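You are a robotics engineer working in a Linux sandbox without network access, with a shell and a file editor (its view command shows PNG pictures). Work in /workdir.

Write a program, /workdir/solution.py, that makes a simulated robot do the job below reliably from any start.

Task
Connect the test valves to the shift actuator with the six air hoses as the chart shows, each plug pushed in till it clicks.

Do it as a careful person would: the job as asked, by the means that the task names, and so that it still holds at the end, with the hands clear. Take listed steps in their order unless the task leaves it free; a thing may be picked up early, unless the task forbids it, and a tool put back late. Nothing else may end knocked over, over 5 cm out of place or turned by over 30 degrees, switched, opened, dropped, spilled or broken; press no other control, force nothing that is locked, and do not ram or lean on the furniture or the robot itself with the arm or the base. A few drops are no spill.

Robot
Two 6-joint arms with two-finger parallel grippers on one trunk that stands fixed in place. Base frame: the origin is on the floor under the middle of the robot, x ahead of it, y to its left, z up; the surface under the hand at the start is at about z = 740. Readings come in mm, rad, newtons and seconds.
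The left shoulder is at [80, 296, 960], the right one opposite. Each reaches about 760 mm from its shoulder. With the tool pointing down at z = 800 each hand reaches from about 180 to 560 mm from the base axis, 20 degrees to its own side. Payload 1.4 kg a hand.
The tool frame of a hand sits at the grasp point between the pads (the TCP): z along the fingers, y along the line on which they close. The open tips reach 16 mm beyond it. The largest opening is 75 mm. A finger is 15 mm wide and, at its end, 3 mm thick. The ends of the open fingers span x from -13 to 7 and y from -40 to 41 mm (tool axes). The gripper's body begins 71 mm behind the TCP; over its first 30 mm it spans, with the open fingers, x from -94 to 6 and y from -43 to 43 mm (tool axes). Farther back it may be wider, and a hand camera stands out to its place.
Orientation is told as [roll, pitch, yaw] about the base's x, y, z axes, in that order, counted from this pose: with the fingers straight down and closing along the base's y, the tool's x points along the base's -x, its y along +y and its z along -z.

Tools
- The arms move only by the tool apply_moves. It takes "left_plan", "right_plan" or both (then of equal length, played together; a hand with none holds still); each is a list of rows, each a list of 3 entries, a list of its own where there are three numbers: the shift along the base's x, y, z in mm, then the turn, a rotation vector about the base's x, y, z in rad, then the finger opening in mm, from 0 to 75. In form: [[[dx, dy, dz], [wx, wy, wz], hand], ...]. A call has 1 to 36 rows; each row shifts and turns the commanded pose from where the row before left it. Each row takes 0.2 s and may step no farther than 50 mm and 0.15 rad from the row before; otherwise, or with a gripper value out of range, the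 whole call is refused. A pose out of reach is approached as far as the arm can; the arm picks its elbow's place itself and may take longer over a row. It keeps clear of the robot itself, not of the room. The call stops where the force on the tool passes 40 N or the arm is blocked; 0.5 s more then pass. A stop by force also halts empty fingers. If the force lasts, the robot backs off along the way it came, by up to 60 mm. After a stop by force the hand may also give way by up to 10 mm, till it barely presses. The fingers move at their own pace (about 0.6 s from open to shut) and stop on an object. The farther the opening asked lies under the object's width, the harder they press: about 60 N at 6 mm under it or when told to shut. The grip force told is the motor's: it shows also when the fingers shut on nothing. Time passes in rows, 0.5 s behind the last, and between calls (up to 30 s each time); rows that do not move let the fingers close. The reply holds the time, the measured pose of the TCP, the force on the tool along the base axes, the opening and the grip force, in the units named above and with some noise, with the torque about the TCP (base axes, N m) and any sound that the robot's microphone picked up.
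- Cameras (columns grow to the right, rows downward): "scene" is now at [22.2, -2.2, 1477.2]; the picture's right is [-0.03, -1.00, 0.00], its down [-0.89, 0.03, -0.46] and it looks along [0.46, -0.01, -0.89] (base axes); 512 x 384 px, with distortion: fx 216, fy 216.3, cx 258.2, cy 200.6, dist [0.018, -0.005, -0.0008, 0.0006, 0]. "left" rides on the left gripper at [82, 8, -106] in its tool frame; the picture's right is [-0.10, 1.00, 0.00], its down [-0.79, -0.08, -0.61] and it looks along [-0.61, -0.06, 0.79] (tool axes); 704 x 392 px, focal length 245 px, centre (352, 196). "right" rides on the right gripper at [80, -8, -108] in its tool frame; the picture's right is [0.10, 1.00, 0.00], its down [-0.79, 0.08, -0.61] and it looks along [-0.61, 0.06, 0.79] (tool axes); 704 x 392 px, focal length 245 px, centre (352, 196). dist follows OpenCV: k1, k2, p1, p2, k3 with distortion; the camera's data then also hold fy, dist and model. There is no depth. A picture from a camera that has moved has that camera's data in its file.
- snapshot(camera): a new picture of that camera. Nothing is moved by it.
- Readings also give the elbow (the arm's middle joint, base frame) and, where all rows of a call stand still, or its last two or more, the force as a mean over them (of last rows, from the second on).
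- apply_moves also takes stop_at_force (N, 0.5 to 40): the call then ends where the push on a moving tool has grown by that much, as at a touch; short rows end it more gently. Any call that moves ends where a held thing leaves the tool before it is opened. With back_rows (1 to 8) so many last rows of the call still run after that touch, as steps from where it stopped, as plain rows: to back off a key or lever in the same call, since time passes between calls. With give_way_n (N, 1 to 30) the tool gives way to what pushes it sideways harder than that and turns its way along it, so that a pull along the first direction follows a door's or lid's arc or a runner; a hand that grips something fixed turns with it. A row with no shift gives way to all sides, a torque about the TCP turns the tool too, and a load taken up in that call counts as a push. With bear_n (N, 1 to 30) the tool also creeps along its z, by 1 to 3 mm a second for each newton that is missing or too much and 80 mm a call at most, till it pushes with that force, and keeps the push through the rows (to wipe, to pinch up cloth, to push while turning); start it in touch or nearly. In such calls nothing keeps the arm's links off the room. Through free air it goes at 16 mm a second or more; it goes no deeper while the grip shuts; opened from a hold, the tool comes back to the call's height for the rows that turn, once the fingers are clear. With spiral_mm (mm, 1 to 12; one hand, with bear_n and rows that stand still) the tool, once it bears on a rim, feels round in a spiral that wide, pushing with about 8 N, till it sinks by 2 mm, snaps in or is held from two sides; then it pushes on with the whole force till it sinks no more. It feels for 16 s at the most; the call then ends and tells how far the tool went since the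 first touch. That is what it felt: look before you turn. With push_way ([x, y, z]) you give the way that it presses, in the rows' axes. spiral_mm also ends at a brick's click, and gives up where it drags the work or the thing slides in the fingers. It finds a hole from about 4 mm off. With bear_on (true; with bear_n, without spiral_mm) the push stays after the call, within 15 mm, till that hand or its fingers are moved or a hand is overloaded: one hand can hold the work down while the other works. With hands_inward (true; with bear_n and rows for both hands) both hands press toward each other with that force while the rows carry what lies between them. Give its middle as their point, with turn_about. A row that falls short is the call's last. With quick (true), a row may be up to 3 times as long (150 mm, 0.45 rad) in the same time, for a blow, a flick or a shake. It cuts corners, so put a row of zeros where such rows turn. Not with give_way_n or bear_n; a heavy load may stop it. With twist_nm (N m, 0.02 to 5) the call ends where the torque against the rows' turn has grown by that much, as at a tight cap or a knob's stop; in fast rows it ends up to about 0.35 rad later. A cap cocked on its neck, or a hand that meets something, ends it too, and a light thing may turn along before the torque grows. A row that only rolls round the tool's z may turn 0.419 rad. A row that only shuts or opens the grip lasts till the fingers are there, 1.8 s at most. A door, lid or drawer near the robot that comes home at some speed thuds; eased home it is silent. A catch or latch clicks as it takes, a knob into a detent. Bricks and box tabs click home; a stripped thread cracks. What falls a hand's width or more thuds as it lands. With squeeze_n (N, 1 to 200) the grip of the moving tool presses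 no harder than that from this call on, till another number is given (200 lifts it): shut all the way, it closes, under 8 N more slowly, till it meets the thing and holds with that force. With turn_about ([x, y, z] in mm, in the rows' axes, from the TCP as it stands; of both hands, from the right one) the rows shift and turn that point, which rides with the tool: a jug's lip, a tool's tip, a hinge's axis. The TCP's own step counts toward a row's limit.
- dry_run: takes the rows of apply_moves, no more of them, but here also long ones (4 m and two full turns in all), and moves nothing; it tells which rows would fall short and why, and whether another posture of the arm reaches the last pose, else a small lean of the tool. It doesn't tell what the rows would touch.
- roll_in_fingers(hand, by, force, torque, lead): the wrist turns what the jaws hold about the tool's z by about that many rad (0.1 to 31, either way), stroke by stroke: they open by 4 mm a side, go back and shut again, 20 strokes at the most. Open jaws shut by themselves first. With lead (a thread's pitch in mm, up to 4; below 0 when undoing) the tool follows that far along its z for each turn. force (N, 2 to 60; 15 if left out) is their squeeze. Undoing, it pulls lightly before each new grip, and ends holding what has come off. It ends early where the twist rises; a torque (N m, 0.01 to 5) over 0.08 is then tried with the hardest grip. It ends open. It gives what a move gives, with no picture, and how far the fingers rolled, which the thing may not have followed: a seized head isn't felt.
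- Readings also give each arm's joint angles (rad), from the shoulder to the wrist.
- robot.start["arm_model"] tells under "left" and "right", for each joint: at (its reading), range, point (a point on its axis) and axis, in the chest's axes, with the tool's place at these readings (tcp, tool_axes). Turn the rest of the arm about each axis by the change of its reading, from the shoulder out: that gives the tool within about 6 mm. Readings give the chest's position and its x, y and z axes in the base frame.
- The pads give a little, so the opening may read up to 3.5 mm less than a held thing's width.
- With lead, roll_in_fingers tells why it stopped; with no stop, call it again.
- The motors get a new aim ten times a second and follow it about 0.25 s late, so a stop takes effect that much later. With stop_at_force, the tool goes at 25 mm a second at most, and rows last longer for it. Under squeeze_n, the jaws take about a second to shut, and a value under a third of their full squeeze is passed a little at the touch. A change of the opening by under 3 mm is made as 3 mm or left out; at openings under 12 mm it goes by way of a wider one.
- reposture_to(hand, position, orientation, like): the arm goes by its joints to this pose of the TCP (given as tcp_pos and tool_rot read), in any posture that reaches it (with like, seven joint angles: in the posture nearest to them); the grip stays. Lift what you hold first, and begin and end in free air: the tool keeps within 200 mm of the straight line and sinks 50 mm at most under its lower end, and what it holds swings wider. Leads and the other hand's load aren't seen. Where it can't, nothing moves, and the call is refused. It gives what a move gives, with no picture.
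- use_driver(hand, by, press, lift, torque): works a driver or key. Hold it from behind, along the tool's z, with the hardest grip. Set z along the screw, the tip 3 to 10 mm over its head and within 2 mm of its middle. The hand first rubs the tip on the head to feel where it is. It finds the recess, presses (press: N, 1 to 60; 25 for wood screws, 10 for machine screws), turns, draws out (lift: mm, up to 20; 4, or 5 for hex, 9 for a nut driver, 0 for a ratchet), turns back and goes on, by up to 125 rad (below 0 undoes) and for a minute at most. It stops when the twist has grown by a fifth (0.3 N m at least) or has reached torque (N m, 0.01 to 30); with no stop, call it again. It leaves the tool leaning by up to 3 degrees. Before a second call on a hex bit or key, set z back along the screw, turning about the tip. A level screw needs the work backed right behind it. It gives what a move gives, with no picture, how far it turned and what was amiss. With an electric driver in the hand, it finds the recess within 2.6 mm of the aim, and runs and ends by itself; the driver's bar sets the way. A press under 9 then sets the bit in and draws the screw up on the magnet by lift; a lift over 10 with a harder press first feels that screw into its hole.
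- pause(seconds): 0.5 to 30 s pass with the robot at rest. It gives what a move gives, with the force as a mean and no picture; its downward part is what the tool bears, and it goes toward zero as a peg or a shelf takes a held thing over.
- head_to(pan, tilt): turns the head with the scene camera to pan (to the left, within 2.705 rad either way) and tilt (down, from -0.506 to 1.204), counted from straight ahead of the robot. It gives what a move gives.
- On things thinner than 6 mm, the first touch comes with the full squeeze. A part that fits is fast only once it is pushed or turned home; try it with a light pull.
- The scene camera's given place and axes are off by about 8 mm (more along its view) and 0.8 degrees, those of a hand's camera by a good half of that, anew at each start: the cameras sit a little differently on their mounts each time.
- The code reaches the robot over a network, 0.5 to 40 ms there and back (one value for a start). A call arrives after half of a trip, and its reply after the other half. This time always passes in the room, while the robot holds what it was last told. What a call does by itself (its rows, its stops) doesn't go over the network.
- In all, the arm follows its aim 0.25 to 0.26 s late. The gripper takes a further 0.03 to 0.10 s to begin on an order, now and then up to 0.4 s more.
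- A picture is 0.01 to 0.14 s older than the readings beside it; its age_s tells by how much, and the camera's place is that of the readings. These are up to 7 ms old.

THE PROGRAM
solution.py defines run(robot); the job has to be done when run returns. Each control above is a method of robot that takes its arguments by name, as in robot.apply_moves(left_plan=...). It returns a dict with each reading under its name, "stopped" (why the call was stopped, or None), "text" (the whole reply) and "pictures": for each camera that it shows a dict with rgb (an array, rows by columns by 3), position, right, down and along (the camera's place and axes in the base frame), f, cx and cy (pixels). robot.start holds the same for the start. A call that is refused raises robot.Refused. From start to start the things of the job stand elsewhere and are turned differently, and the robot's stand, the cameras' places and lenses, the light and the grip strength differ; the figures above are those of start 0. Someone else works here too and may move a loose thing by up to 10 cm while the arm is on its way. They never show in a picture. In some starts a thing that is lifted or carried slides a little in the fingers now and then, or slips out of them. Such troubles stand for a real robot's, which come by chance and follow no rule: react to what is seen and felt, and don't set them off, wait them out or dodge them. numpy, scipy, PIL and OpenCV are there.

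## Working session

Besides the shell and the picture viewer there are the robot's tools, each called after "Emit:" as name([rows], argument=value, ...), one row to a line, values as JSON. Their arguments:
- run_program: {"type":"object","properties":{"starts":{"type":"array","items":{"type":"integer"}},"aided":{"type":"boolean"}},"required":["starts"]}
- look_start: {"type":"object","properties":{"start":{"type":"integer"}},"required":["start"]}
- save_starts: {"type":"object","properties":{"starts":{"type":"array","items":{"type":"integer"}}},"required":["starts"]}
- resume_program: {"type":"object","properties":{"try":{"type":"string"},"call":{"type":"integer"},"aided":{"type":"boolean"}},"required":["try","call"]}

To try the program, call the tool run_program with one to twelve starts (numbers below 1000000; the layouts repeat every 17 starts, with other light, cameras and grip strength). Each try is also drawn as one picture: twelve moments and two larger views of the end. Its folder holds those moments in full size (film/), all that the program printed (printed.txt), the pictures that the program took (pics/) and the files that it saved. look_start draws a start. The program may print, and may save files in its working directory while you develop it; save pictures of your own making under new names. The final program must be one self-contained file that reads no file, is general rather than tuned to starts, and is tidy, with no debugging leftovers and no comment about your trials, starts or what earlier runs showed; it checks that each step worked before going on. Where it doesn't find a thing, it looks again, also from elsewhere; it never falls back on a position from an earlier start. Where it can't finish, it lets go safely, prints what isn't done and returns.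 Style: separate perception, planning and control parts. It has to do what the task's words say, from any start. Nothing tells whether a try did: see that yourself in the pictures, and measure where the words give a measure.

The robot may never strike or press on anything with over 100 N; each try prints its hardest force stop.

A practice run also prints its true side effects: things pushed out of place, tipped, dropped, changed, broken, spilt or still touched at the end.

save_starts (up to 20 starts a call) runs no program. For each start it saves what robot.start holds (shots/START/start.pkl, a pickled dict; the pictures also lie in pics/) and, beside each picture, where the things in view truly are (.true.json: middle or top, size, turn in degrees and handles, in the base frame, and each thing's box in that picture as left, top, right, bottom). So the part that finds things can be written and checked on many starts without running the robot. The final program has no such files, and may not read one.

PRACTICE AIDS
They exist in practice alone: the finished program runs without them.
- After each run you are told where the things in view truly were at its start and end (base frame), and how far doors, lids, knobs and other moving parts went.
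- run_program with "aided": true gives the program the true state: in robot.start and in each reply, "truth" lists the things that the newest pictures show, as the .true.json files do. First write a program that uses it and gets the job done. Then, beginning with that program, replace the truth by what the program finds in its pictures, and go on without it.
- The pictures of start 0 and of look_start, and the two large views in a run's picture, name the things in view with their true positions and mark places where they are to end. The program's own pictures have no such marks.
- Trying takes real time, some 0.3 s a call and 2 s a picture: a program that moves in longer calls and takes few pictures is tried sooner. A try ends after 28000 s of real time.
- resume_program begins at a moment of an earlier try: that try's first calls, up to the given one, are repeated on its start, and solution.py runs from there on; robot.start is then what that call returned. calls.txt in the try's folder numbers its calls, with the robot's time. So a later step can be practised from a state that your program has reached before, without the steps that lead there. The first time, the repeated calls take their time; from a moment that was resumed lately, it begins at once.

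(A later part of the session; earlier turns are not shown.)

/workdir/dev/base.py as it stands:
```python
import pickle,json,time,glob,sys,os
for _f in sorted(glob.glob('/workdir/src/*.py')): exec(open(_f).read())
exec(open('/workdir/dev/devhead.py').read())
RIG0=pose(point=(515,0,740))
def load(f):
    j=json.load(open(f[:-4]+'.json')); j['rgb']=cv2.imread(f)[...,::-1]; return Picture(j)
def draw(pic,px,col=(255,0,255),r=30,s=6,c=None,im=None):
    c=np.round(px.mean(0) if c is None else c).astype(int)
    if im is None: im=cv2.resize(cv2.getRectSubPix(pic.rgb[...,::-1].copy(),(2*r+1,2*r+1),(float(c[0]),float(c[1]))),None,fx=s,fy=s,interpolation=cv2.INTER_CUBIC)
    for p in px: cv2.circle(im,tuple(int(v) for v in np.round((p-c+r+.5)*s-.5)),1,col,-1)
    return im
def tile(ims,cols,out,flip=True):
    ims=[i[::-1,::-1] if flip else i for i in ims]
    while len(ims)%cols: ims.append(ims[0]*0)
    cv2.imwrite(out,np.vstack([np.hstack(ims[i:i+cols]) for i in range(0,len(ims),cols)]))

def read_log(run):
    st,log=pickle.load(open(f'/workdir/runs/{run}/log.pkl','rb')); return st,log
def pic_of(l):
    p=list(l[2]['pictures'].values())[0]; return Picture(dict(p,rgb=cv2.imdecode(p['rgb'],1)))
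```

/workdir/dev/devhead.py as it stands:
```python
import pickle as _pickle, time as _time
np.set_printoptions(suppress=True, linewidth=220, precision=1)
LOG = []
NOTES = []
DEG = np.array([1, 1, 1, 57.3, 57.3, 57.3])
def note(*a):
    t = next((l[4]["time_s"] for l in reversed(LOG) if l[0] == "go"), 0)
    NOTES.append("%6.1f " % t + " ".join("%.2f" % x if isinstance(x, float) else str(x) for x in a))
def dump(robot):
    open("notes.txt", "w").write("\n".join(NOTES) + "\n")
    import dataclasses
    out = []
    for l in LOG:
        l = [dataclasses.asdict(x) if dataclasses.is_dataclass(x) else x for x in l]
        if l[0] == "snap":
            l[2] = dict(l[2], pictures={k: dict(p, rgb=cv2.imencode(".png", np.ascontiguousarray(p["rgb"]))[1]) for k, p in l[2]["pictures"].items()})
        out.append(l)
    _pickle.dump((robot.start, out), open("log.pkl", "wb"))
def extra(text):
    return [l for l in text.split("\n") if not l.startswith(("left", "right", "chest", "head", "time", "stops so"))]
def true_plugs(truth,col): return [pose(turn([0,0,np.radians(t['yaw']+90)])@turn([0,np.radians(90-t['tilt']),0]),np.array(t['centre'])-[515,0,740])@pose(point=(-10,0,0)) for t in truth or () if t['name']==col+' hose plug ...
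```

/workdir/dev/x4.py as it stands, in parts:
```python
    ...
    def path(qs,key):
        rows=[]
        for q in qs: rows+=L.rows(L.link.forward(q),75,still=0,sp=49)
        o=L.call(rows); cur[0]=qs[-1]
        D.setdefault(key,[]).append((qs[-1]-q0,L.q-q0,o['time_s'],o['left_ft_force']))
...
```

```bash
cd /workdir && sed -n 279,351p runs/026_start9/notes.txt | grep -v " look " | cut -c1-220; sed -n 393,420p runs/026_start9/notes.txt | grep -v " look " | cut -c1-220; ls -la runs/026_start9/log.pkl
```

```text
 436.3 STEP left yellow [-53.   6.] 130.00 [-17. 130.] (0.55, 0, False)
 441.8 hover 0.89 cover None [ -4.1   3.3  -1.7  -0.3   0.4 -17.3] [ -0.3   0.9  -5.1   8.  -11.6  -2.7]
 444.9 near 0.78 [-0.   0.1  1.6 -0.1  0.2  1.4] [ -0.4   1.1  -3.5   8.1 -11.3  -1.3] tool [-0.5 -4.  -2.9 -0.9  0.  -1.4]
 446.9 down 0 [ 0.3 -0.3  1.   0.1 -0.1  0.3]
 448.3 width 14.80
 451.6 held 0.78 tip [-16.1 128.1  45.8] axis [-0.7 -0.9] grip [-9.6  1.  12. ] [  0.6   0.5  -2.2   0.3 -13.1  -0.7] F [-3.4  0.2  1.4] 14.80 0
 454.1 approach [ 3.3 -1.1  2.8] [-0.8 -2.  -6.1 -3.6 -0.6 -1.9]
 454.1 held 0.75 tip [ -7.3 131.4  38.3] axis [-0.  -0.7] grip [-9.6  0.9 12.2] [  1.4   0.5  -2.7   0.3 -13.3  -1. ] F [-4.   1.3  1.7] 14.80 0
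 456.7 approach [ 0.9 -1.1  1.2] [ 0.7 -0.7 -3.5  0.9 -2.  -0.9]
 456.7 held 0.79 tip [ -5.2 131.6  40.3] axis [ 0.6 -0.1] grip [-9.6  1.1 12.2] [  0.5   0.4  -1.8   0.3 -12.8  -0.4] F [-5.2  2.1  0. ] 14.80 0
 459.4 approach [ 0.6 -0.4  1. ] [-0.3 -0.1 -5.4  6.3 -1.1  1. ]
 459.4 held 0.80 tip [ -4.8 130.5  40.6] axis [0.6 0.1] grip [-9.6  1.5 12.2] [  1.    0.2  -2.7   0.1 -13.1   0.6] F [-3.8  1.1  0.5] 14.80 0
 461.6 touch (0, 0) [0.2 1.2 0.4] [  1.8 129.9  38.1]
 462.9 held 0.80 tip [  2.  129.   37.2] axis [-1.4 -1.8] grip [-9.6  1.2 12.2] [  0.7  -0.4  -2.4   0.2 -13.2  -0.5] F [-13.4   1.1   3.4] 14.80 0
 465.6 approach [ 0.2 -0.6  0.7] [ 1.7  0.3 -4.7  6.4  2.9  3.8]
 465.6 held 0.79 tip [ -1.7 131.6  42.9] axis [1.4 0.6] grip [-9.6  1.6 12.3] [  1.1  -0.2  -2.5   0.1 -12.6   1.4] F [-3.7  1.  -0.3] 14.80 0
 468.1 approach [ 0.3  0.7 -0.3] [-1.5 -0.7  3.8 -6.   0.8  0.5]
 468.1 held 0.81 tip [ -4.6 128.6  42.1] axis [-2.1 -0.3] grip [-9.6  0.9 12.2] [  1.2   0.5  -2.   -0.4 -12.7  -1. ] F [-3.7  0.4  0.7] 14.80 0
 470.7 approach [-0.6 -0.8 -0.6] [ 1.7 -0.4  4.7 -6.3 -1.2  1.1]
 470.7 held 0.73 tip [ -3.4 132.2  42.9] axis [ 2.6 -0.1] grip [-9.6  1.8 12.2] [  1.4  -0.1  -2.3   0.6 -12.9   1.6] F [-3.9  1.   0.2] 14.80 0
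 473.7 touch (0, 0.6) [ 0.7 -0.9  1.9] [  2.  129.   39.2]
 475.0 held 0.78 tip [  1.8 128.   38.6] axis [-3.4 -1.4] grip [-9.6  0.7 12.1] [  0.6   0.4  -2.1  -0.3 -12.6  -1.4] F [-14.8   1.5   4. ] 14.80 0
 477.6 approach [ 1.3 -0.1  0.8] [ -1.5   3.1 -10.6  10.   -1.4  -1.5]
 477.6 held 0.78 tip [ -2.7 131.3  41. ] axis [2.6 0.6] grip [-9.6  1.7 12.3] [  1.1  -1.   -2.4   0.2 -12.6   1.6] F [-4.2  0.7  1.2] 14.80 0
 480.0 approach [-0.4  1.3 -0.5] [-1.8 -2.   7.  -6.6  0.8 -1.9]
 480.0 held 0.78 tip [ -3.9 128.5  41.2] axis [-1.7 -0.1] grip [-9.6  1.  12.2] [  0.9   0.2  -2.   -0.3 -12.9  -0.7] F [-4.4  1.1  1. ] 14.80 0
 482.5 approach [ 1.1 -1.7  0.8] [ 2.9  2.7 -8.8  6.   1.3  1.2]
 482.5 held 0.80 tip [ -5.  131.8  39.8] axis [0.3 0. ] grip [-9.6  1.1 12.2] [  0.8  -0.4  -2.5  -0.  -13.    0.3] F [-3.4  1.2  0.4] 14.80 0
 484.9 touch (0, -1.0) [0.7 1.1 1.6] [  2.2 128.3  37. ]
 486.2 held 0.77 tip [  2.1 128.   36.4] axis [-0.9 -1.7] grip [-9.6  1.  12.1] [  0.8   0.4  -2.3   0.4 -13.3  -0.9] F [-15.6   1.4   2.3] 14.80 0
 488.7 approach [-1.3 -0.3 -0. ] [ 0.8 -0.5 -1.6  7.7 -2.8 -0.6]
 488.7 held 0.66 tip [ -0.2 132.4  43.6] axis [0.8 0.8] grip [-9.6  1.2 12.2] [  0.6   0.1  -1.9   0.1 -12.8  -0.1] F [-4.3  1.5  0.6] 14.80 0
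 491.2 approach [-0.2  0.6 -0.2] [-0.8 -2.5  7.2 -9.1 -0.3 -5.1]
 491.2 held 0.79 tip [ -3.9 131.1  42.4] axis [ 1.2 -0.1] grip [-9.6  1.7 12.2] [  0.8  -0.6  -1.8   0.1 -12.9   1.2] F [-4.1  2.1 -1. ] 14.80 0
 493.5 touch (1.1, 0.5) [-0.1 -0.3 -0.1] [  1.9 129.9  37.7]
 495.0 held 0.79 tip [  2.1 129.3  36.9] axis [-1.6 -2. ] grip [-9.6  1.2 12.1] [  0.8  -0.2  -2.6   0.3 -13.    0.3] F [-14.4   1.2   1.9] 14.80 0
 497.6 approach [-0.6  0.2 -0.9] [0.7 1.3 1.3 0.2 3.2 7.2]
 497.6 held 0.67 tip [ -0.5 129.2  44.7] axis [-0.1  0.6] grip [-9.6  1.2 12.2] [  1.3   0.3  -1.7  -0.1 -12.6  -0.1] F [-3.8  1.1  0.5] 14.80 0
 500.1 approach [ 0.5 -0.8 -0. ] [-0.9  2.4 -5.   3.4 -5.5 -1.3]
 500.1 held 0.83 tip [ -4.8 129.8  41.8] axis [-0.2  0.1] grip [-9.6  1.2 12.2] [  1.   -0.1  -2.5   0.2 -13.1  -0.2] F [-3.1  1.4  0.3] 14.80 0
 502.4 touch (-1.1, 0.5) [0.3 0.5 0.7] [  1.8 126.8  38.3]
 503.7 held 0.75 tip [  2.  126.7  37.2] axis [-1.  -1.7] grip [-9.6  1.2 12.3] [  0.7   0.1  -2.4  -0.1 -13.3   0. ] F [-14.4   1.9   2.3] 14.80 0
 506.3 approach [ 0.6 -0.3 -0.3] [ 0.9  1.2  0.9 -5.2  2.1 -0.5]
 506.3 held 0.68 tip [ -2.1 131.4  44.6] axis [0.9 0.3] grip [-9.6  1.4 12.5] [  0.7   0.1  -2.8   0.1 -13.3  -0.1] F [-4.5  1.2  0.6] 14.80 0
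 508.8 approach [-0.4  0.4  0.8] [ 0.  -3.3  1.7  1.4  0.4 -2.7]
 508.8 held 0.85 tip [ -3.9 129.9  42.9] axis [-0.  -0.2] grip [-9.6  1.3 12.4] [  0.9  -0.1  -2.2  -0.1 -12.8   0. ] F [-3.8  1.4  0.7] 14.80 0
 511.0 touch (0, 1.8) [-0.1  0.4 -0.2] [  1.6 128.3  40. ]
 512.4 held 0.75 tip [  2.  127.5  37.3] axis [-1.1 -1.6] grip [-9.6  1.2 12.3] [  0.7  -0.1  -2.5   0.2 -13.4  -0.1] F [-13.6   0.9   1.6] 14.80 0
 514.3 TROUBLE the plug did not go in
 569.6 STEP left yellow [-51.7   9.7] 130.00 [-17. 130.] (0.55, 0, False)
 575.1 hover 0.92 cover None [ 0.3 -2.5 -0.7 -0.2  0.4  6.7] [  3.7   1.3  -6.2   9.3 -14.4   1.5]
 578.1 near 0.72 [-0.1  0.3  1.5 -0.1  0.1 -0.2] [  3.5   1.6  -4.7   9.2 -14.2   1.3] tool [-1.6 -5.9 -4.5 -0.7  0.9  0. ]
 581.8 down 22 [-3.4  2.4  7.  -0.9 -1.2  0.1]
 583.1 width 15.00
 586.5 held 0.71 tip [-18.3 122.3  44.9] axis [-1.2 -1.3] grip [-5.8  1.7 10.9] [  9.2  -1.   -7.6  -0.4 -17.7  -1.2] F [-3.1  1.2  0.7] 15.00 0
 589.0 approach [0.7 1.6 0.7] [-1.7 -1.9  1.2 -1.3  4.5 -5.2]
 589.0 held 0.76 tip [ -4.9 127.7  41.3] axis [-1.  -0.3] grip [-5.8  1.4 10.6] [  9.7  -0.6  -7.6  -0.4 -17.7  -1.9] F [-4.5  0.7 -0.2] 15.00 0
 591.5 approach [ 0.6 -0.  -0.5] [ 1.5  2.8 -1.7 -1.7  5.7  1.7]
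 591.5 held 0.81 tip [ -4.9 131.   41.9] axis [ 2.3 -0.1] grip [-5.7  2.1 10.5] [  9.7  -0.9  -7.    0.4 -16.9   0.3] F [-5.5  1.3  0.8] 15.00 0
 594.3 touch (0, 0) [ 0.3 -0.   0.8] [  4.  130.2  38.9]
 595.6 held 0.70 tip [ 13.2 128.4  42.1] axis [-0.9  0.6] grip [-5.7  2.  10.5] [  9.8  -1.1  -7.2  -0.2 -17.6  -0.9] F [-13.8   2.    0.8] 15.00 0
 598.0 pushed 0.00 [-2.   0.   1.9] 0
 598.0 held 0.68 tip [ 14.3 128.7  41.4] axis [0.7 0.4] grip [-5.7  2.4 10.7] [  9.9  -1.5  -7.8  -0.2 -17.4  -0.2] F [-2.   0.   1.9] 15.00 0
 600.4 pushed 0.04 [-2.5  0.6  2.7] 0
 600.4 held 0.68 tip [ 14.6 128.8  40.8] axis [-0.1 -1.3] grip [-5.7  2.  10.8] [ 10.1  -1.2  -7.7  -0.  -17.7  -0.1] F [-2.5  0.6  2.7] 15.00 0
 602.9 pushed -0.04 [-2.1  0.   0. ] 0
 602.9 held 0.71 tip [ 14.5 128.4  42. ] axis [-0.5  2.6] grip [-5.7  2.1 10.6] [ 10.2  -1.3  -7.   -0.8 -17.6  -0.4] F [-2.1  0.   0. ] 15.00 0
 605.2 TROUBLE the plug did not go in
-rw-r--r-- 1 agent agent 6349646 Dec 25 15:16 runs/026_start9/log.pkl
```

View /workdir/runs/026_start9/film.png

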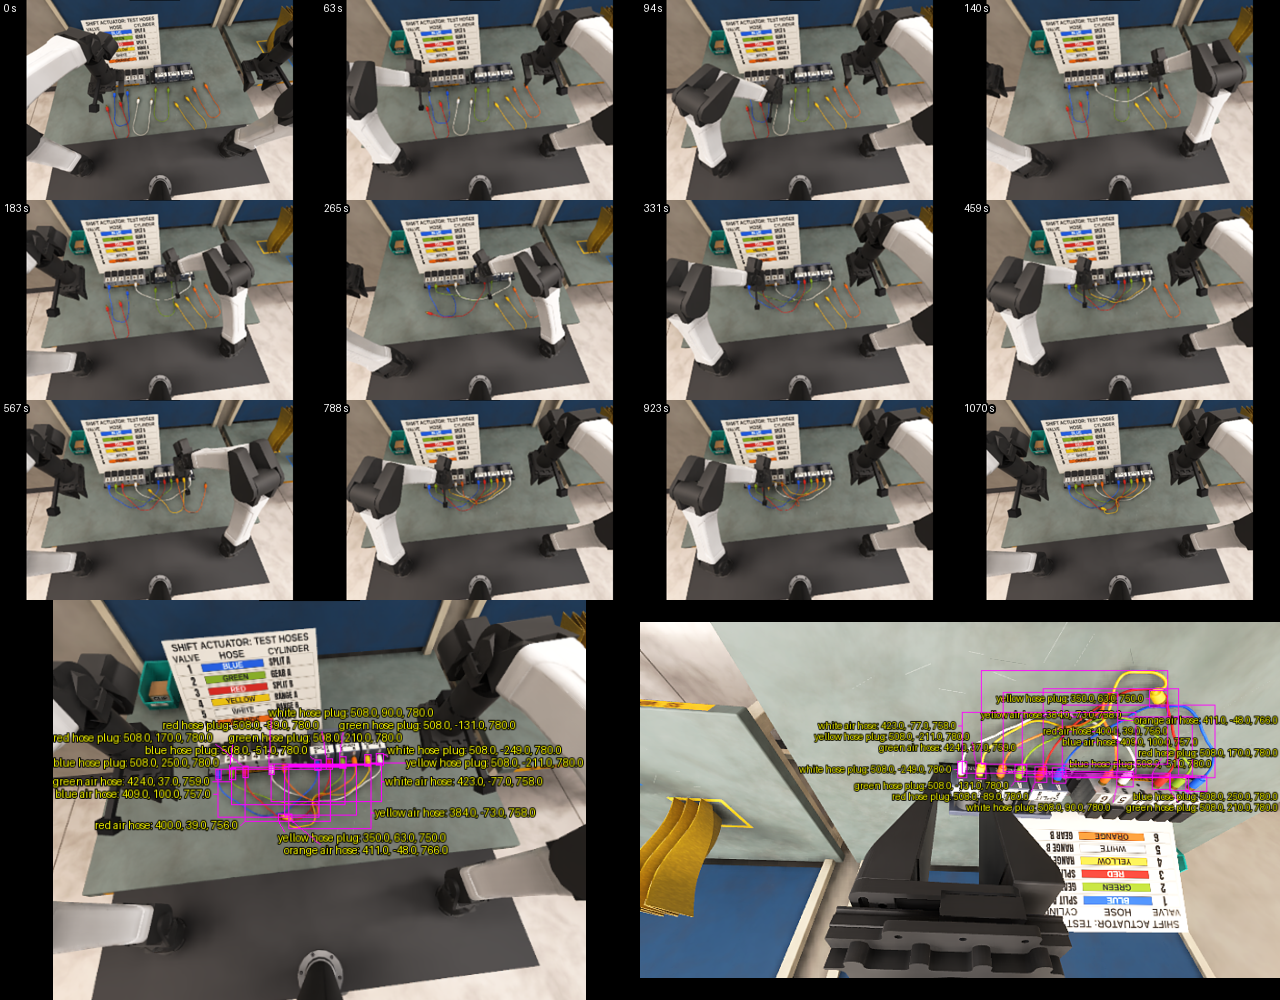

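```bash
cd /workdir && grep -n -E "STEP|TROUBLE" runs/026_start2/notes.txt | cut -c1-150 | sed -n 9,20p; n=$(grep -n "STEP right orange" runs/026_start2/notes.txt | head -1 | cut -d: -f1); sed -n "$n,+34p" runs/026_start2/notes.txt | grep -v " look " | cut -c1-200; ls runs/*/log.pkl | wc -l; ls runs | tr '\n' ' '
```

```text
205: 363.2 STEP right orange [-119.8 -202.6] -169.00 [ -17. -169.] (0.55, 0, False)
226: 394.0 TROUBLE stopped in row 4 (right hand): the held thing left the tool; the commanded pose is now the measured one
231: 399.7 STEP left red [-54.1 352.4] -89.00 [-17. -89.] (0.55, 0, False)
253: 443.4 STEP left blue [-99.  209.5] 250.00 [-17. 250.] (0.55, 0, False)
275: 474.8 STEP right orange [   2.7 -212.3] -169.00 [ -17. -169.] (0.55, 0, False)
277: 480.8 TROUBLE the plug is no longer where it was
282: 487.2 STEP right white [-58.2   3.9] -249.00 [ -17. -249.] (0.55, 0, False)
310: 528.9 STEP right orange [   3.1 -211.8] -169.00 [ -17. -169.] (0.55, 0, False)
312: 534.0 TROUBLE the plug is no longer where it was
317: 540.0 STEP right orange [   3.3 -211.9] -169.00 [ -17. -169.] (0.55, 0, False)
319: 546.5 TROUBLE the plug is no longer where it was
324: 552.8 STEP right orange [   3.4 -212.4] -169.00 [ -17. -169.] (0.55, 0, False)
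 363.2 STEP right orange [-119.8 -202.6] -169.00 [ -17. -169.] (0.55, 0, False)
 370.4 hover 0.94 cover None [-0.7 -0.  -0.4  0.   0.5  1.2] None
 373.7 near 1.00 [-0.  -0.1 -0.7  0.   0.1 -0.6] None tool [ 4.7  3.6  1.3  0.5 -0.1  0.6]
 376.2 down 0 [-4.   1.3  1.8 -0.2 -0.3  0.3]
 377.5 width 14.40
 380.3 held 1.00 tip [ -12.4 -166.6   51. ] axis [-1.   0.1] grip [-4.8 -0.8 14.5] None F [-2.9 -1.1  1.6] 14.40 0
 382.9 approach [-0.7  0.3  0.4] [ 1.7 -2.6  2.1  0.8  1.8  3.2]
 382.9 held 1.00 tip [  -3.6 -169.1   41.6] axis [ 0.6 -0. ] grip [-4.7 -0.7 14.5] None F [-4.2 -0.7  0.9] 14.40 0
 385.2 touch (0, 0) [ 0.  -0.1  0.1] [   1.6 -169.3   38.7]
 386.5 held 0.98 tip [   4.3 -168.9   38.2] axis [ 0.3 -1.2] grip [-4.7 -0.6 13.9] None F [-13.4  -1.9   2.8] 14.40 0
 389.2 approach [-7.4 -2.1 -1.9] [ 2.9 -5.1  5.9 27.3  5.2  5.7]
 389.2 held 0.96 tip [   7.1 -169.2   43.2] axis [-0.4  1.5] grip [-4.9 -0.9 17.7] None F [-1.4 -0.6 -1.7] 14.40 0
 392.0 approach [-10.4  -1.1  -1.3] [  5.9 -12.   10.4  35.5  -0.6   0.5]
 392.0 held 0.89 tip [   7.3 -169.1   43.9] axis [-0.5  1.9] grip [-4.9 -0.9 18.3] None F [ 0.2 -0.5 -3.4] 14.40 0
 394.0 TROUBLE stopped in row 4 (right hand): the held thing left the tool; the commanded pose is now the measured one
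 399.7 loose 0 [('red', [-54, 352], 17, 0.8, None), ('orange', [-125, -282], -19, 0.78, None), ('blue', [-100, 210], 39, 0.72, None), ('white', [-58, 3], 7, 0.67, None), ('orange', [3, -212], -6, 0.47
 399.7 plan 5.63 Rr-89 Ol-169 Wr-249 Bl250 Or50
 399.7 STEP left red [-54.1 352.4] -89.00 [-17. -89.] (0.55, 0, False)
 410.9 hover 0.94 cover None [-1.1  2.8  0.  -0.   0.2 -0.1] [ 0.4  3.2 -0.2 -0.1  0.3  0.3]
 413.8 near 1.00 [-0.   0.1  1.   0.  -0.  -0.3] [ 0.4  3.3  0.8 -0.1  0.3 -0.1] tool [ 1.8 -2.4 -2.8 -0.4  0.1  0.6]
 415.9 down 0 [-0.8  0.8  2.5 -0.1  0.1 -0.1]
 417.2 width 14.80
 423.6 held 0.94 tip [-14.8 -87.5  45.5] axis [ 0.1 -0.2] grip [-7.5  1.  11.7] [ 3.2 -0.5 -1.4 -7.8  0.2  0.1] F [-3.4  4.   0.3] 14.80 0
52
002_start1 003_start0 004_start0 004_start1 004_start10 004_start11 004_start2 004_start3 004_start4 004_start5 004_start6 004_start7 004_start8 004_start9 005_start0 006_start0 007_start0 008_start0 009_start0 009_start1 009_start2 010_start0 010_start1 011_start0 011_start2 012_start0 012_start2 013_start0 013_start2 014_start0 014_start2 015_start0 015_start10 015_start2 015_start4 016_start0 016_start10 016_start3 016_start4 016_start6 016_start9 017_start0 018_start0 019_start0 019_start5 019_start9 020_start0 020_start5 020_start9 021_start0 022_start0 023_start0 024_start0 025_start0 026_start2 026_start4 026_start5 026_start9 
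```

```bash
cd /workdir && grep -h " held " runs/02[3-6]*/notes.txt | python -c "
import sys,re,numpy as np
E=[]
for l in sys.stdin:
    m=re.findall(r'\[([^\]]*)\]',l)
    if len(m)>=5:
        e=np.array(m[3].split(),float)
        if len(e)==6 and abs(e[1])<20: E.append(e)
E=np.array(E); print(len(E))
np.set_printoptions(precision=1,suppress=True)
for p in (0.5,2,10,50,90,98,99.5): print(p,np.percentile(E,p,axis=0))
"; cat dev/ins.py | head -40
```

```text
439
0.5 [  -4.2   -3.2   -7.6  -34.2  -22.6 -179.2]
2 [ -3.9  -2.3  -6.4  -9.1 -21.4  -2.1]
10 [ -2.1  -0.5  -3.   -0.6 -15.4  -0.9]
50 [0.2 0.  0.2 0.  0.5 0. ]
90 [2.7 0.5 1.5 0.4 1.7 0.7]
98 [  7.2   0.8   2.1  16.4   2.4 158.4]
99.5 [  9.9   1.    2.4  17.2   3.2 176. ]
# per insertion: touches, pushes, outcome; prints only those that were not right at once (or all with -a)
import sys,glob,re
n=good=0
for f in sorted(sum((glob.glob(f'/workdir/runs/{p}*/notes.txt') for p in sys.argv[1:] if p!='-a'),[])):
    for blk in open(f).read().split(' STEP ')[1:]:
        L=blk.split('\n'); head=L[0]; t=[l for l in L if ' touch ' in l]; p=[l for l in L if ' pushed ' in l]; tr=[l[15:60] for l in L if 'TROUBLE' in l and 'no reach' not in l]
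        if ' None ' in head and not tr: continue
        n+=1; ok=len(t)==1 and len(p)==1 and not tr; good+=ok
        if not ok or '-a' in sys.argv: print(f.split('/')[-2][:3],f.split('/')[-2][9:],L[1][:6],re.sub(r'\s+',' ',head)[:75],'| touch',len(t),'push',len(p),tr)
print(good,'of',n,'at once')
```

```bash
cd /workdir && awk '{print}' runs/026_start2/calls.txt | sed -n 1,3p | cut -c1-200; grep -n -E " 38[3-9]\.| 39[0-5]\." runs/026_start2/calls.txt | cut -c1-260; cat runs/026_start2/printed.txt | tail -5 | cut -c1-300; ls runs/026_start2/pics | grep png | awk -F_ '$1>290 && $1<330' | tr '\n' ' '
```

```text
1 2.2 s apply_moves
2 4.2 s apply_moves
3 4.2 s snapshot
207:207 385.2 s apply_moves
208:208 386.5 s apply_moves
209:209 386.6 s snapshot
210:210 389.2 s apply_moves
211:211 389.3 s snapshot
212:212 392.0 s apply_moves
213:213 392.0 s snapshot
214:214 394.0 s apply_moves
215:215 395.4 s apply_moves
    ~~~~^^^^^^^
  File "solution.py", line 118, in dump
    _pickle.dump((robot.start, out), open("log.pkl", "wb"))
    ~~~~~~~~~~~~^^^^^^^^^^^^^^^^^^^^^^^^^^^^^^^^^^^^^^^^^^^
_pickle.PicklingError: Can't pickle <class '<run_path>.Layout'>: import of module '<run_path>' failed
291_left.png 293_left.png 297_left.png 298_right.png 301_right.png 305_left.png 306_right.png 309_right.png 311_right.png 316_right.png 318_right.png 320_right.png 322_right.png 325_right.png 327_right.png 
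```

```bash
cd /workdir && ls runs/026_start2/pics | grep png | awk -F_ '$1>190 && $1<222' | tr '\n' ' '; python - <<'E'
import cv2,numpy as np
ims=[]
for n in (201,204,206,209,211,213):
    im=cv2.imread(f'/workdir/runs/026_start2/pics/{n}_right.png')
    if im is None: print('no',n); continue
    ims.append(cv2.resize(im[110:240,270:440][::-1,::-1],None,fx=3,fy=3,interpolation=cv2.INTER_CUBIC))
while len(ims)%3: ims.append(ims[0]*0)
cv2.imwrite('/workdir/v/m.png',np.vstack([np.hstack(ims[i:i+3]) for i in range(0,len(ims),3)]))
E
```

```text
191_right.png 194_right.png 196_right.png 202_left.png 203_right.png 205_left.png 207_left.png 212_left.png 214_left.png 216_left.png 218_left.png 221_left.png no 201
no 204
no 206
no 209
no 211
no 213[ WARN:0@0.009] global loadsave.cpp:275 findDecoder imread_('/workdir/runs/026_start2/pics/201_right.png'): can't open/read file: check file path/integrity
[ WARN:0@0.009] global loadsave.cpp:275 findDecoder imread_('/workdir/runs/026_start2/pics/204_right.png'): can't open/read file: check file path/integrity
[ WARN:0@0.009] global loadsave.cpp:275 findDecoder imread_('/workdir/runs/026_start2/pics/206_right.png'): can't open/read file: check file path/integrity
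[ WARN:0@0.009] global loadsave.cpp:275 findDecoder imread_('/workdir/runs/026_start2/pics/209_right.png'): can't open/read file: check file path/integrity
[ WARN:0@0.009] global loadsave.cpp:275 findDecoder imread_('/workdir/runs/026_start2/pics/211_right.png'): can't open/read file: check file path/integrity
[ WARN:0@0.009] global loadsave.cpp:275 findDecoder imread_('/workdir/runs/026_start2/pics/213_right.png'): can't open/read file: check file path/integrity
Traceback (most recent call last):
  File "<stdin>", line 8, in <module>
ValueError: need at least one array to concatenate
```

View /workdir/v/m.png

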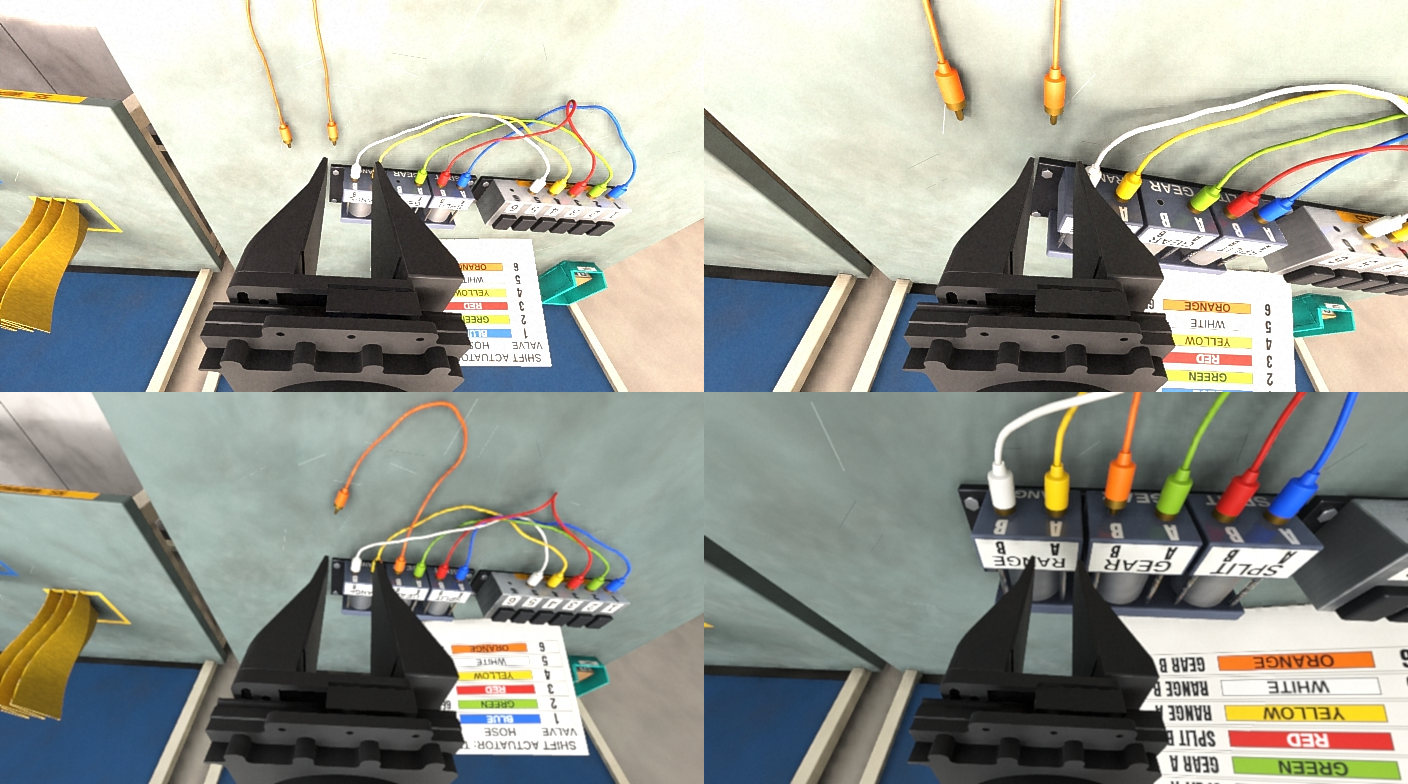

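```bash
cd /workdir && cat runs/026_start2/pics/203_right.json | tr -d '\n' | cut -c1-600; echo; ls runs/026_start2/pics | grep png | wc -l; grep -c snapshot runs/026_start2/calls.txt; python - <<'E'
L=[l.split() for l in open('/workdir/runs/026_start2/calls.txt')]
import glob,os
P=sorted(os.path.basename(f) for f in glob.glob('/workdir/runs/026_start2/pics/*.png') if not os.path.basename(f).startswith('000'))
S=[l for l in L if l[3]=='snapshot']
for s,p in zip(S,P):
    if 365<float(s[1])<402: print(s,p)
E
```

```text
{"position": [200.7, -280.1, 1107.0], "right": [-0.1135, 0.9933, -0.019], "down": [0.6245, 0.0863, 0.7762], "along": [0.7726, 0.0762, -0.6302], "f": 244.9, "cx": 352.0, "cy": 196.0, "age_s": 0.081}

153
150
['196', '365.2', 's', 'snapshot'] 229_right.png
['198', '370.4', 's', 'snapshot'] 231_right.png
['200', '373.7', 's', 'snapshot'] 233_right.png
['204', '380.3', 's', 'snapshot'] 237_right.png
['206', '382.9', 's', 'snapshot'] 240_right.png
['209', '386.6', 's', 'snapshot'] 243_right.png
['211', '389.3', 's', 'snapshot'] 245_right.png
['213', '392.0', 's', 'snapshot'] 247_right.png
['218', '399.7', 's', 'snapshot'] 252_left.png
['219', '401.1', 's', 'snapshot'] 253_right.png
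```

```bash
cd /workdir && python - <<'E' 2>/dev/null
import cv2,numpy as np
ims=[]
for n in (233,237,240,243,245,247):
    im=cv2.imread(f'/workdir/runs/026_start2/pics/{n}_right.png')
    ims.append(cv2.resize(im[110:240,270:440][::-1,::-1],None,fx=3,fy=3,interpolation=cv2.INTER_CUBIC))
cv2.imwrite('/workdir/v/m.png',np.vstack([np.hstack(ims[i:i+3]) for i in range(0,len(ims),3)]))
E
```

```text
(no output)
```

View /workdir/v/m.png

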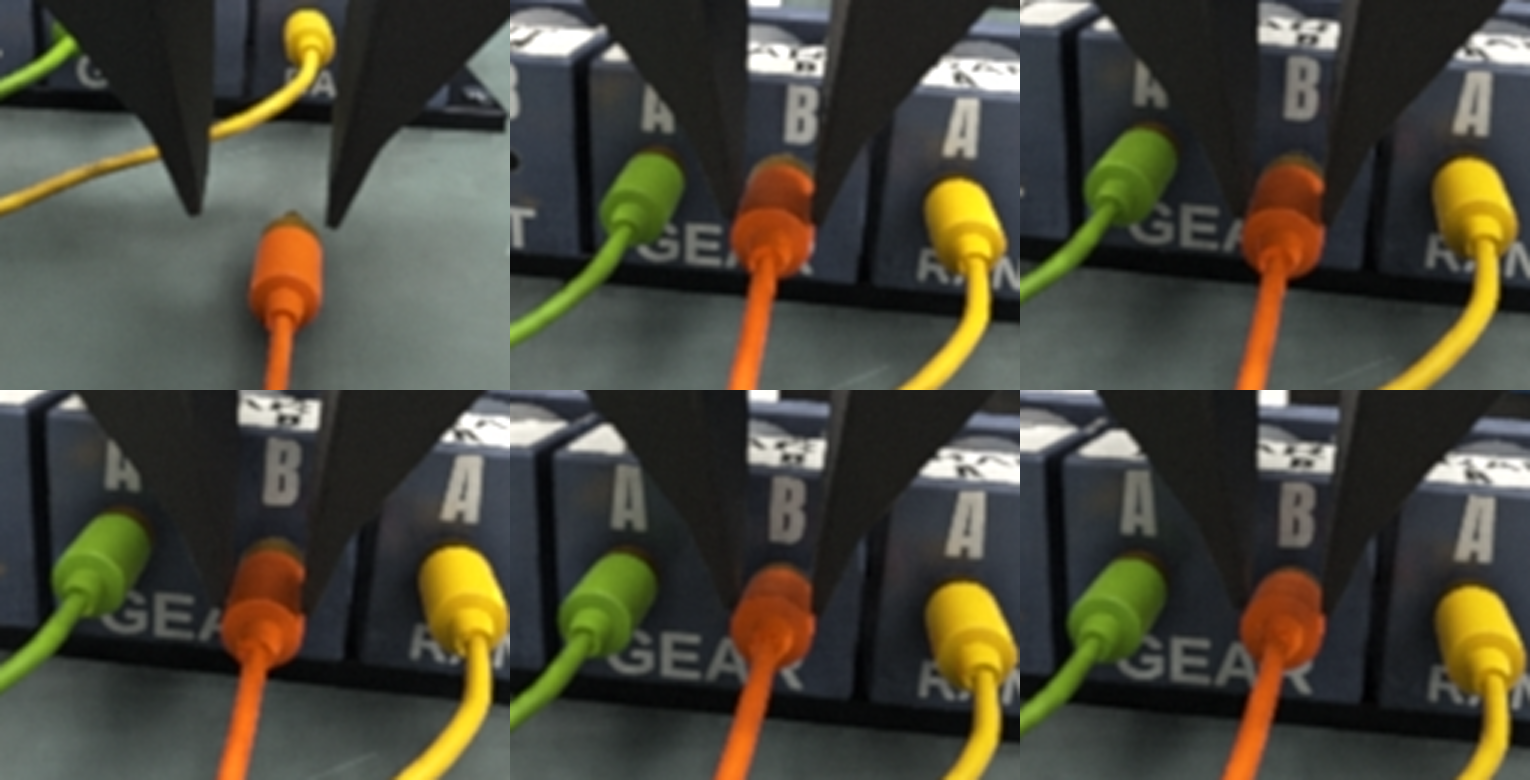

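```bash
cd /workdir && cat > solution.py <<'E'
def show(r):
    print("\n".join(l for l in r["text"].split("\n") if not l.startswith(("left", "chest", "head"))))
    print([ (t["name"], t["centre"], t.get("tilt")) for t in r.get("truth") or () if "orange" in t["name"]])
def run(robot):
    show(robot.start)
    for k in range(3):
        show(robot.apply_moves(right_plan=[[[0,0,0],[0,0,0],0]]*5))
    show(robot.snapshot(camera="right"))
    show(robot.apply_moves(right_plan=[[[0,0,0],[0,0,0],28]]*5))
    show(robot.snapshot(camera="right"))
    show(robot.apply_moves(right_plan=[[[0,0,0],[0,0,0],0]]*5))
    show(robot.snapshot(camera="right"))
E
```

```text
(no output)
```

Emit:
resume_program(try="026_start2", call=210, aided=true)

```text
start 2: the program ran to its end; ended at 398 s after 8 calls; force stops 0; side effects: none; picture: runs/027_start2/film.png
truly, at the start (base frame, mm): blue air hose middle [301.0, 136.0, 744.0]; blue hose plug middle [421.0, 216.0, 748.0], turned -70.0 degrees; blue hose plug middle [420.0, 137.0, 748.0], turned -70.0 degrees; green air hose middle [287.0, -45.0, 744.0]; green hose plug middle [420.0, -29.0, 748.0], turned -98.0 degrees; green hose plug middle [406.0, -103.0, 748.0], turned -101.0 degrees; red air hose middle [341.0, 315.0, 743.0]; red hose plug middle [469.0, 355.0, 748.0], turned -90.0 degrees; red hose plug middle [469.0, 275.0, 748.0], turned -90.0 degrees; yellow air hose middle [348.0, -102.0, 743.0]; yellow hose plug middle [477.0, -67.0, 748.0], turned -93.0 degrees; yellow hose plug middle [474.0, -147.0, 748.0], turned -93.0 degrees; white air hose middle [307.0, 48.0, 744.0]; white hose plug middle [429.0, 91.0, 748.0], turned -86.0 degrees; white hose plug middle [440.0, 15.0, 748.0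], turned -90.0 degrees; orange air hose middle [275.0, -233.0, 743.0]
truly, at the end (base frame, mm): blue air hose middle [361.0, 51.0, 752.0]; blue hose plug middle [422.0, 217.0, 748.0], turned -50.0 degrees; blue hose plug middle [508.0, -51.0, 780.0], turned -90.0 degrees; green air hose middle [422.0, 39.0, 763.0]; green hose plug middle [508.0, 210.0, 780.0], turned -90.0 degrees; green hose plug middle [508.0, -131.0, 780.0], turned -90.0 degrees; red air hose middle [369.0, 242.0, 751.0]; red hose plug middle [469.0, 355.0, 748.0], turned -73.0 degrees; red hose plug middle [508.0, 170.0, 780.0], turned -90.0 degrees; yellow air hose middle [423.0, -42.0, 759.0]; yellow hose plug middle [508.0, 130.0, 780.0], turned -90.0 degrees; yellow hose plug middle [508.0, -211.0, 780.0], turned -90.0 degrees; white air hose middle [363.0, 53.0, 750.0]; white hose plug middle [508.0, 90.0, 780.0], turned -90.0 degrees; white hose plug middle [466.0, 6.0, 748.0], turned -84.0 degrees; orange air hose middle [339.0, -181.0, 749.0]
mean force: [-2.28, -0.63, -0.81]
right_ft_torque: [0.04, -0.06, -0.01]
right_gripper_width: 14.4
right_finger_force: 57.0
right_joint angles: [0.358, 0.482, 0.0, 2.026, 0.01, 1.759, 0.264]
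right_elbow: [192.9, -250.1, 1193.9]
right joints allow a turn about the tool's z of: [1.745, -2.443]
stops so far: 7
[('orange air hose', [339.0, -181.0, 754.0], None)]
time_s: 392.3
right_tcp_pos: [480.0, -164.2, 812.8]
right_tool_rot: [0.007, -0.648, 0.032]
right_ft_force: [-2.0, 0.3, -1.6]
right_mean force: [-2.37, -0.54, -0.85]
right_ft_torque: [0.03, -0.12, -0.04]
right_gripper_width: 14.4
right_finger_force: 57.5
right_joint angles: [0.358, 0.482, 0.0, 2.026, 0.01, 1.759, 0.264]
right_elbow: [192.9, -250.1, 1193.9]
right joints allow a turn about the tool's z of: [1.745, -2.443]
stops so far: 7
[('orange air hose', [339.0, -181.0, 754.0], None)]
time_s: 393.9
right_tcp_pos: [480.0, -164.2, 812.7]
right_tool_rot: [0.007, -0.646, 0.032]
right_ft_force: [-2.9, -0.7, -1.1]
right_mean force: [-2.12, -0.56, -0.82]
right_ft_torque: [0.04, -0.07, -0.02]
right_gripper_width: 14.4
right_finger_force: 57.3
right_joint angles: [0.358, 0.482, 0.0, 2.025, 0.012, 1.759, 0.264]
right_elbow: [192.9, -250.1, 1193.9]
right joints allow a turn about the tool's z of: [1.745, -2.443]
stops so far: 7
[('orange air hose', [339.0, -181.0, 754.0], None)]
taken
[('orange air hose', [339.0, -181.0, 754.0], None)]
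time_s: 395.7
right_tcp_pos: [475.2, -166.1, 810.5]
right_tool_rot: [-0.002, -0.625, 0.035]
right_ft_force: [-2.7, -0.4, 1.3]
right_mean force: [-2.59, -0.73, 0.24]
right_ft_torque: [0.02, -0.06, -0.02]
right_gripper_width: 28.4
right_finger_force: 0.1
right_joint angles: [0.358, 0.482, 0.0, 2.025, 0.035, 1.759, 0.264]
right_elbow: [192.9, -250.1, 1193.9]
right joints allow a turn about the tool's z of: [1.745, -2.443]
stops so far: 7
[('orange air hose', [339.0, -181.0, 749.0], None)]
taken
[('orange air hose', [339.0, -181.0, 749.0], None)]
time_s: 397.5
right_tcp_pos: [473.9, -166.5, 809.9]
right_tool_rot: [-0.005, -0.618, 0.038]
right_ft_force: [-4.1, -0.6, 1.2]
right_mean force: [-3.21, -1.25, 0.41]
right_ft_torque: [-0.01, -0.01, 0.02]
right_gripper_width: 0.0
right_finger_force: 39.3
right_joint angles: [0.358, 0.482, 0.0, 2.025, 0.044, 1.759, 0.264]
right_elbow: [192.9, -250.1, 1193.9]
right joints allow a turn about the tool's z of: [1.745, -2.443]
stops so far: 7
[('orange air hose', [339.0, -181.0, 749.0], None)]
taken
[('orange air hose', [339.0, -181.0, 749.0], None)]
```

```bash
cd /workdir && cat > dev/t40.py <<'E'
exec(open('/workdir/dev/base.py').read())
seen=set(); rows=[]
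for f in sorted(glob.glob('/workdir/runs/0[12]*/log.pkl')):
    run=f.split('/')[-2]
    if run<'015': continue
    try: st,log=read_log(run)
    except Exception as e: continue
    width={'left':75,'right':75}
    for i,l in enumerate(log):
        if l[0]=='go': width[l[1]]=l[4][l[1]+'_gripper_width']
        if l[0]=='snap' and min(width.values())>20:
            for t in l[2].get('truth') or ():
                if t['name'].endswith('plug'):
                    c=np.array(t['centre'])-[515,0,740]
                    if (abs(t['tilt']-90)>1.5 or c[2]>9) and not (abs(c[0]+7)<1 and abs(c[2]-40)<1):
                        k=(run,t['name'],tuple((c/6).round()))
                        if k not in seen: seen.add(k); print(run,i,t['name'][:6],c,t['tilt'],t['yaw'])
E
python dev/t40.py 2>/dev/null | head -70
```

```text
015_start0 291 red ho [ -8. 170.  40.] 90 -90.0
015_start0 291 red ho [ -8. -89.  40.] 90 -90.0
015_start0 337 red ho [ -9. -89.  40.] 91 -90.0
015_start0 502 green  [-49.  46.   9.] 79 -80.0
015_start0 502 yellow [-42. -16.   9.] 85 -118.0
015_start0 502 white  [  -9. -249.   40.] 90 -91.0
015_start10 305 yellow [-18. -89.   9.] 84 -84.0
015_start10 370 yellow [-39. 130.  10.] 75 -65.0
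015_start2 226 green  [-63. 207.   8.] 88 -47.0
015_start2 292 blue h [-69. 108.  10.] 73 -16.0
015_start2 299 blue h [-63. 107.   9.] 80 -17.0
015_start2 305 blue h [-65. 107.  10.] 80 -13.0
015_start4 223 white  [-38.  90.   9.] 79 -5.0
015_start4 236 white  [-7. 90. 39.] 92 -90.0
016_start0 155 yellow [-194. -107.   11.] 95 -44.0
016_start0 175 yellow [-208.  -95.   12.] 91 -33.0
016_start10 357 red ho [-170.  262.   10.] 94 -114.0
016_start10 545 green  [-199.   29.    8.] 86 -95.0
016_start10 545 white  [-213.  -81.   10.] 74 -159.0
016_start10 601 white  [-212.  -81.   10.] 74 -158.0
016_start3 194 blue h [ -8. -51.  40.] 89 -90.0
016_start3 605 yellow [-224.  -67.    8.] 88 -28.0
016_start3 808 yellow [-221.  -62.    8.] 88 -11.0
016_start4 575 white  [ -16. -249.   39.] 94 -92.0
016_start4 729 green  [-211.   10.    9.] 86 -14.0
016_start9 209 yellow [-195.  -92.   12.] 94 -23.0
016_start9 245 yellow [-157. -108.   13.] 94 -36.0
016_start9 342 blue h [-184.  123.    8.] 88 -116.0
016_start9 382 blue h [-183.  121.    8.] 88 -116.0
016_start9 731 yellow [-246.  -80.    8.] 88 -12.0
016_start9 751 red ho [-181.  191.    8.] 88 -85.0
019_start0 54 white  [-10.  90.  40.] 91 -90.0
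019_start0 220 green  [ -10. -131.   40.] 90 -90.0
019_start0 561 white  [ -11. -249.   40.] 92 -92.0
019_start5 57 yellow [  -9. -211.   40.] 91 -90.0
019_start5 132 blue h [-13. 250.  39.] 93 -90.0
019_start5 341 green  [ -9. 210.  40.] 92 -91.0
019_start5 379 blue h [ -9. -51.  40.] 90 81.0
019_start5 503 blue h [-14. 249.  40.] 90 -87.0
019_start5 655 white  [-11.  90.  40.] 91 -90.0
019_start9 63 yellow [  -9. -211.   40.] 92 -89.0
019_start9 160 white  [-13.  90.  39.] 92 -90.0
019_start9 296 yellow [  -9. -211.   39.] 92 -90.0
019_start9 489 white  [  -9. -249.   40.] 90 -90.0
019_start9 593 blue h [ -8. -51.  40.] 91 -90.0
019_start9 632 red ho [-10. 170.  40.] 90 -90.0
019_start9 706 red ho [ -8. -89.  40.] 90 -90.0
020_start0 359 white  [  -9. -249.   40.] 92 -92.0
020_start0 473 red ho [-210.  341.   13.] 98 -72.0
020_start0 513 red ho [-208.  427.    9.] 83 -28.0
020_start0 533 red ho [-211.  414.    9.] 83 -31.0
020_start5 481 blue h [-10. 249.  40.] 90 -89.0
020_start5 594 white  [-209.    8.    8.] 88 -154.0
020_start9 315 white  [-207.  -46.    8.] 88 -143.0
020_start9 335 blue h [-211.   98.   10.] 70 176.0
021_start0 94 green  [-68. -22.   8.] 88 -52.0
021_start0 198 green  [ -79. -308.    9.] 85 -148.0
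021_start0 198 white  [  -8. -249.   40.] 91 -91.0
021_start0 427 green  [ -52. -253.    8.] 88 -126.0
021_start0 427 yellow [  -8. -211.   40.] 91 -90.0
022_start0 86 green  [-57. -51.   8.] 88 -28.0
022_start0 86 green  [ -44. -460.    9.] 83 -140.0
022_start0 86 yellow [ -19. -513.    9.] 94 37.0
022_start0 106 green  [ -52. -441.   10.] 92 18.0
022_start0 106 yellow [  12. -432.    9.] 92 75.0
022_start0 138 yellow [  11. -375.    9.] 93 77.0
022_start0 323 green  [ -17. -309.   10.] 66 -134.0
022_start0 523 green  [ -15. -308.   11.] 65 -126.0
023_start0 151 green  [-84. -27.   8.] 88 -102.0
023_start0 294 yellow [-49. -83.   9.] 79 -69.0
```

```bash
cd /workdir && cat > dev/pp.py <<'E'
# pictures of a run by time: pp.py RUN t0 t1 ... (nearest snapshot to each time), crop in env C=x0,y0,x1,y1,zoom
import sys,glob,os,cv2,numpy as np
run=sys.argv[1]; d=f'/workdir/runs/{run}'
S=[l.split() for l in open(d+'/calls.txt') if 'snapshot' in l]
P=sorted((f for f in glob.glob(d+'/pics/*.png') if not os.path.basename(f).startswith('000')),key=lambda f:int(os.path.basename(f).split('_')[0]))
x0,y0,x1,y1,z=map(float,os.environ.get('C','152,0,552,260,1.3').split(',')); ims=[]
for t in sys.argv[2:]:
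    i=int(np.argmin([abs(float(s[1])-float(t)) for s in S])); im=cv2.imread(P[i])[int(y0):int(y1),int(x0):int(x1)][::-1,::-1]
    im=cv2.resize(im,None,fx=z,fy=z,interpolation=cv2.INTER_CUBIC); cv2.putText(im,S[i][1]+' '+os.path.basename(P[i])[:-4],(4,16),0,.5,(0,255,255),1); ims.append(im)
n=int(os.environ.get('N',3))
while len(ims)%n: ims.append(ims[0]*0)
cv2.imwrite('/workdir/v/m.png',np.vstack([np.hstack(ims[i:i+n]) for i in range(0,len(ims),n)]))
E
sed -n 208,222p runs/026_start5/notes.txt | cut -c1-200; sed -n 270,277p runs/026_start5/notes.txt | cut -c1-200;  sed -n 326,336p runs/026_start5/notes.txt | cut -c1-200;  python dev/pp.py 026_start5 20 195 235 279 323 337 340 442 446 2>/dev/null
```

```text
 325.8 look 279 (19, array([-0.3, -1.1, -2.2,  0.2, -0.2, -0.2]))
 325.8 loose 0 [('red', [-29, 362], -24, 0.8, None), ('red', [-61, 289], -24, 0.78, None), ('orange', [-109, -279], 19, 0.67, 'white'), ('orange', [-83, -354], 19, 0.55, None), ('blue', [-78, 86], 71,
 325.8 plan 7.66 Br-51 Rr170 Yl130 Ol-169 Rl-89 Or50
 325.8 STEP right blue [-77.9  86.2] -51.00 [-17. -51.] (0.55, 0, False)
 338.4 look 286 None
 338.4 hover 0.56 cover None [ -5.8   7.8   0.9   0.4  -0.2 -17.8] [ -4.2   9.3  -1.4   7.4  -4.  -15.5]
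 341.8 look 289 None
 341.8 near 0.52 [ 1.5 -1.1  1.5  0.  -0.   3.5] [ -2.7   8.1   0.1   7.5  -3.8 -12. ] tool [-0.8  2.6 -0.8 -0.  -0.8 -3.7]
 343.8 down 0 [ 0.3 -0.5 -0.6  0.2 -0.1 -0. ]
 345.4 width 0.70
 345.4 TROUBLE the fingers did not close on the plug alone
 354.4 look 300 (20, array([-1.1,  0.3, -0.9, -0.2, -0.1,  0.2]))
 354.4 look 301 (20, array([ 0. ,  0.3, -1.7,  0.1, -0.2,  0.3]))
 354.4 loose 0 [('red', [-29, 362], -23, 0.79, None), ('red', [-62, 289], -24, 0.79, None), ('orange', [-109, -278], 20, 0.69, 'white'), ('orange', [-83, -353], 21, 0.67, 'white'), ('blue', [-62, 102]
 354.4 plan 13.59 Rr170 Br-51 Rl-89 Yl130 Ol-169 Or50
 433.2 STEP left blue [-61.7 102.2] -51.00 [-17. -51.] (0.55, 0, False)
 444.0 look 373 (8, array([ 2.6,  2.4,  1.3, -0.4, -0.5,  0.3]))
 444.0 hover 0.86 cover None [-1.1 -1.1  0.4 -0.3  0.1 -1.4] [ 0.5  2.2 -4.  11.3 -4.7 -5.1]
 447.2 look 376 None
 447.2 near 0.77 [-1.   0.5  1.9 -0.2  0.1  0.4] [-0.5  2.7 -2.1 11.2 -4.6 -4.7] tool [ 4.1 -1.8 -3.1 -0.4 -0.5 -0.1]
 451.9 down 22 [-1.7 -4.3 -7.1  0.7  0.5 -0.4]
 451.9 TROUBLE something is in the fingers' way
 461.7 look 387 (18, array([-1.4, -1.1, -0.4,  0.3,  0.3, -0.3]))
 552.2 STEP left blue [-49.7  95.9] -51.00 [-17. -51.] (0.55, 0, False)
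 562.8 look 473 None
 562.8 hover 0.59 cover None [-2.7  0.5 -1.3 -0.5  0.4 -7.6] [-0.4  0.4 -3.1  5.1 -3.9 -2.3]
 565.6 look 476 None
 565.6 near 0.77 [-0.2  0.2  2.9 -0.1  0.1  2.1] [-0.6  0.6 -0.2  5.  -3.7 -0.2] tool [ 2.1 -1.8 -4.  -0.8 -0.4 -1.6]
 568.9 down -22 [ 9.7  2.1 -3.2 -0.3  1.2  1.5]
 570.2 width 14.80
 575.8 look 483 (18, array([5.4, 5.3, 0.6, 1.1, 0.7, 0.6]))
 575.8 held 0.30 tip [-6.9 48.7 27.6] axis [ 7.9 -0.7] grip [-19.4   5.4  17.5] [ -8.4  -2.    0.4  18.5 -17.6  -5. ] F [-5.8 15.9  1.4] 3.20 0
 575.8 TROUBLE the plug has slipped in the fingers
 585.5 look 491 (17, array([-3. , -4.2, -1.2, -1. ,  0.2, -0.7]))
```

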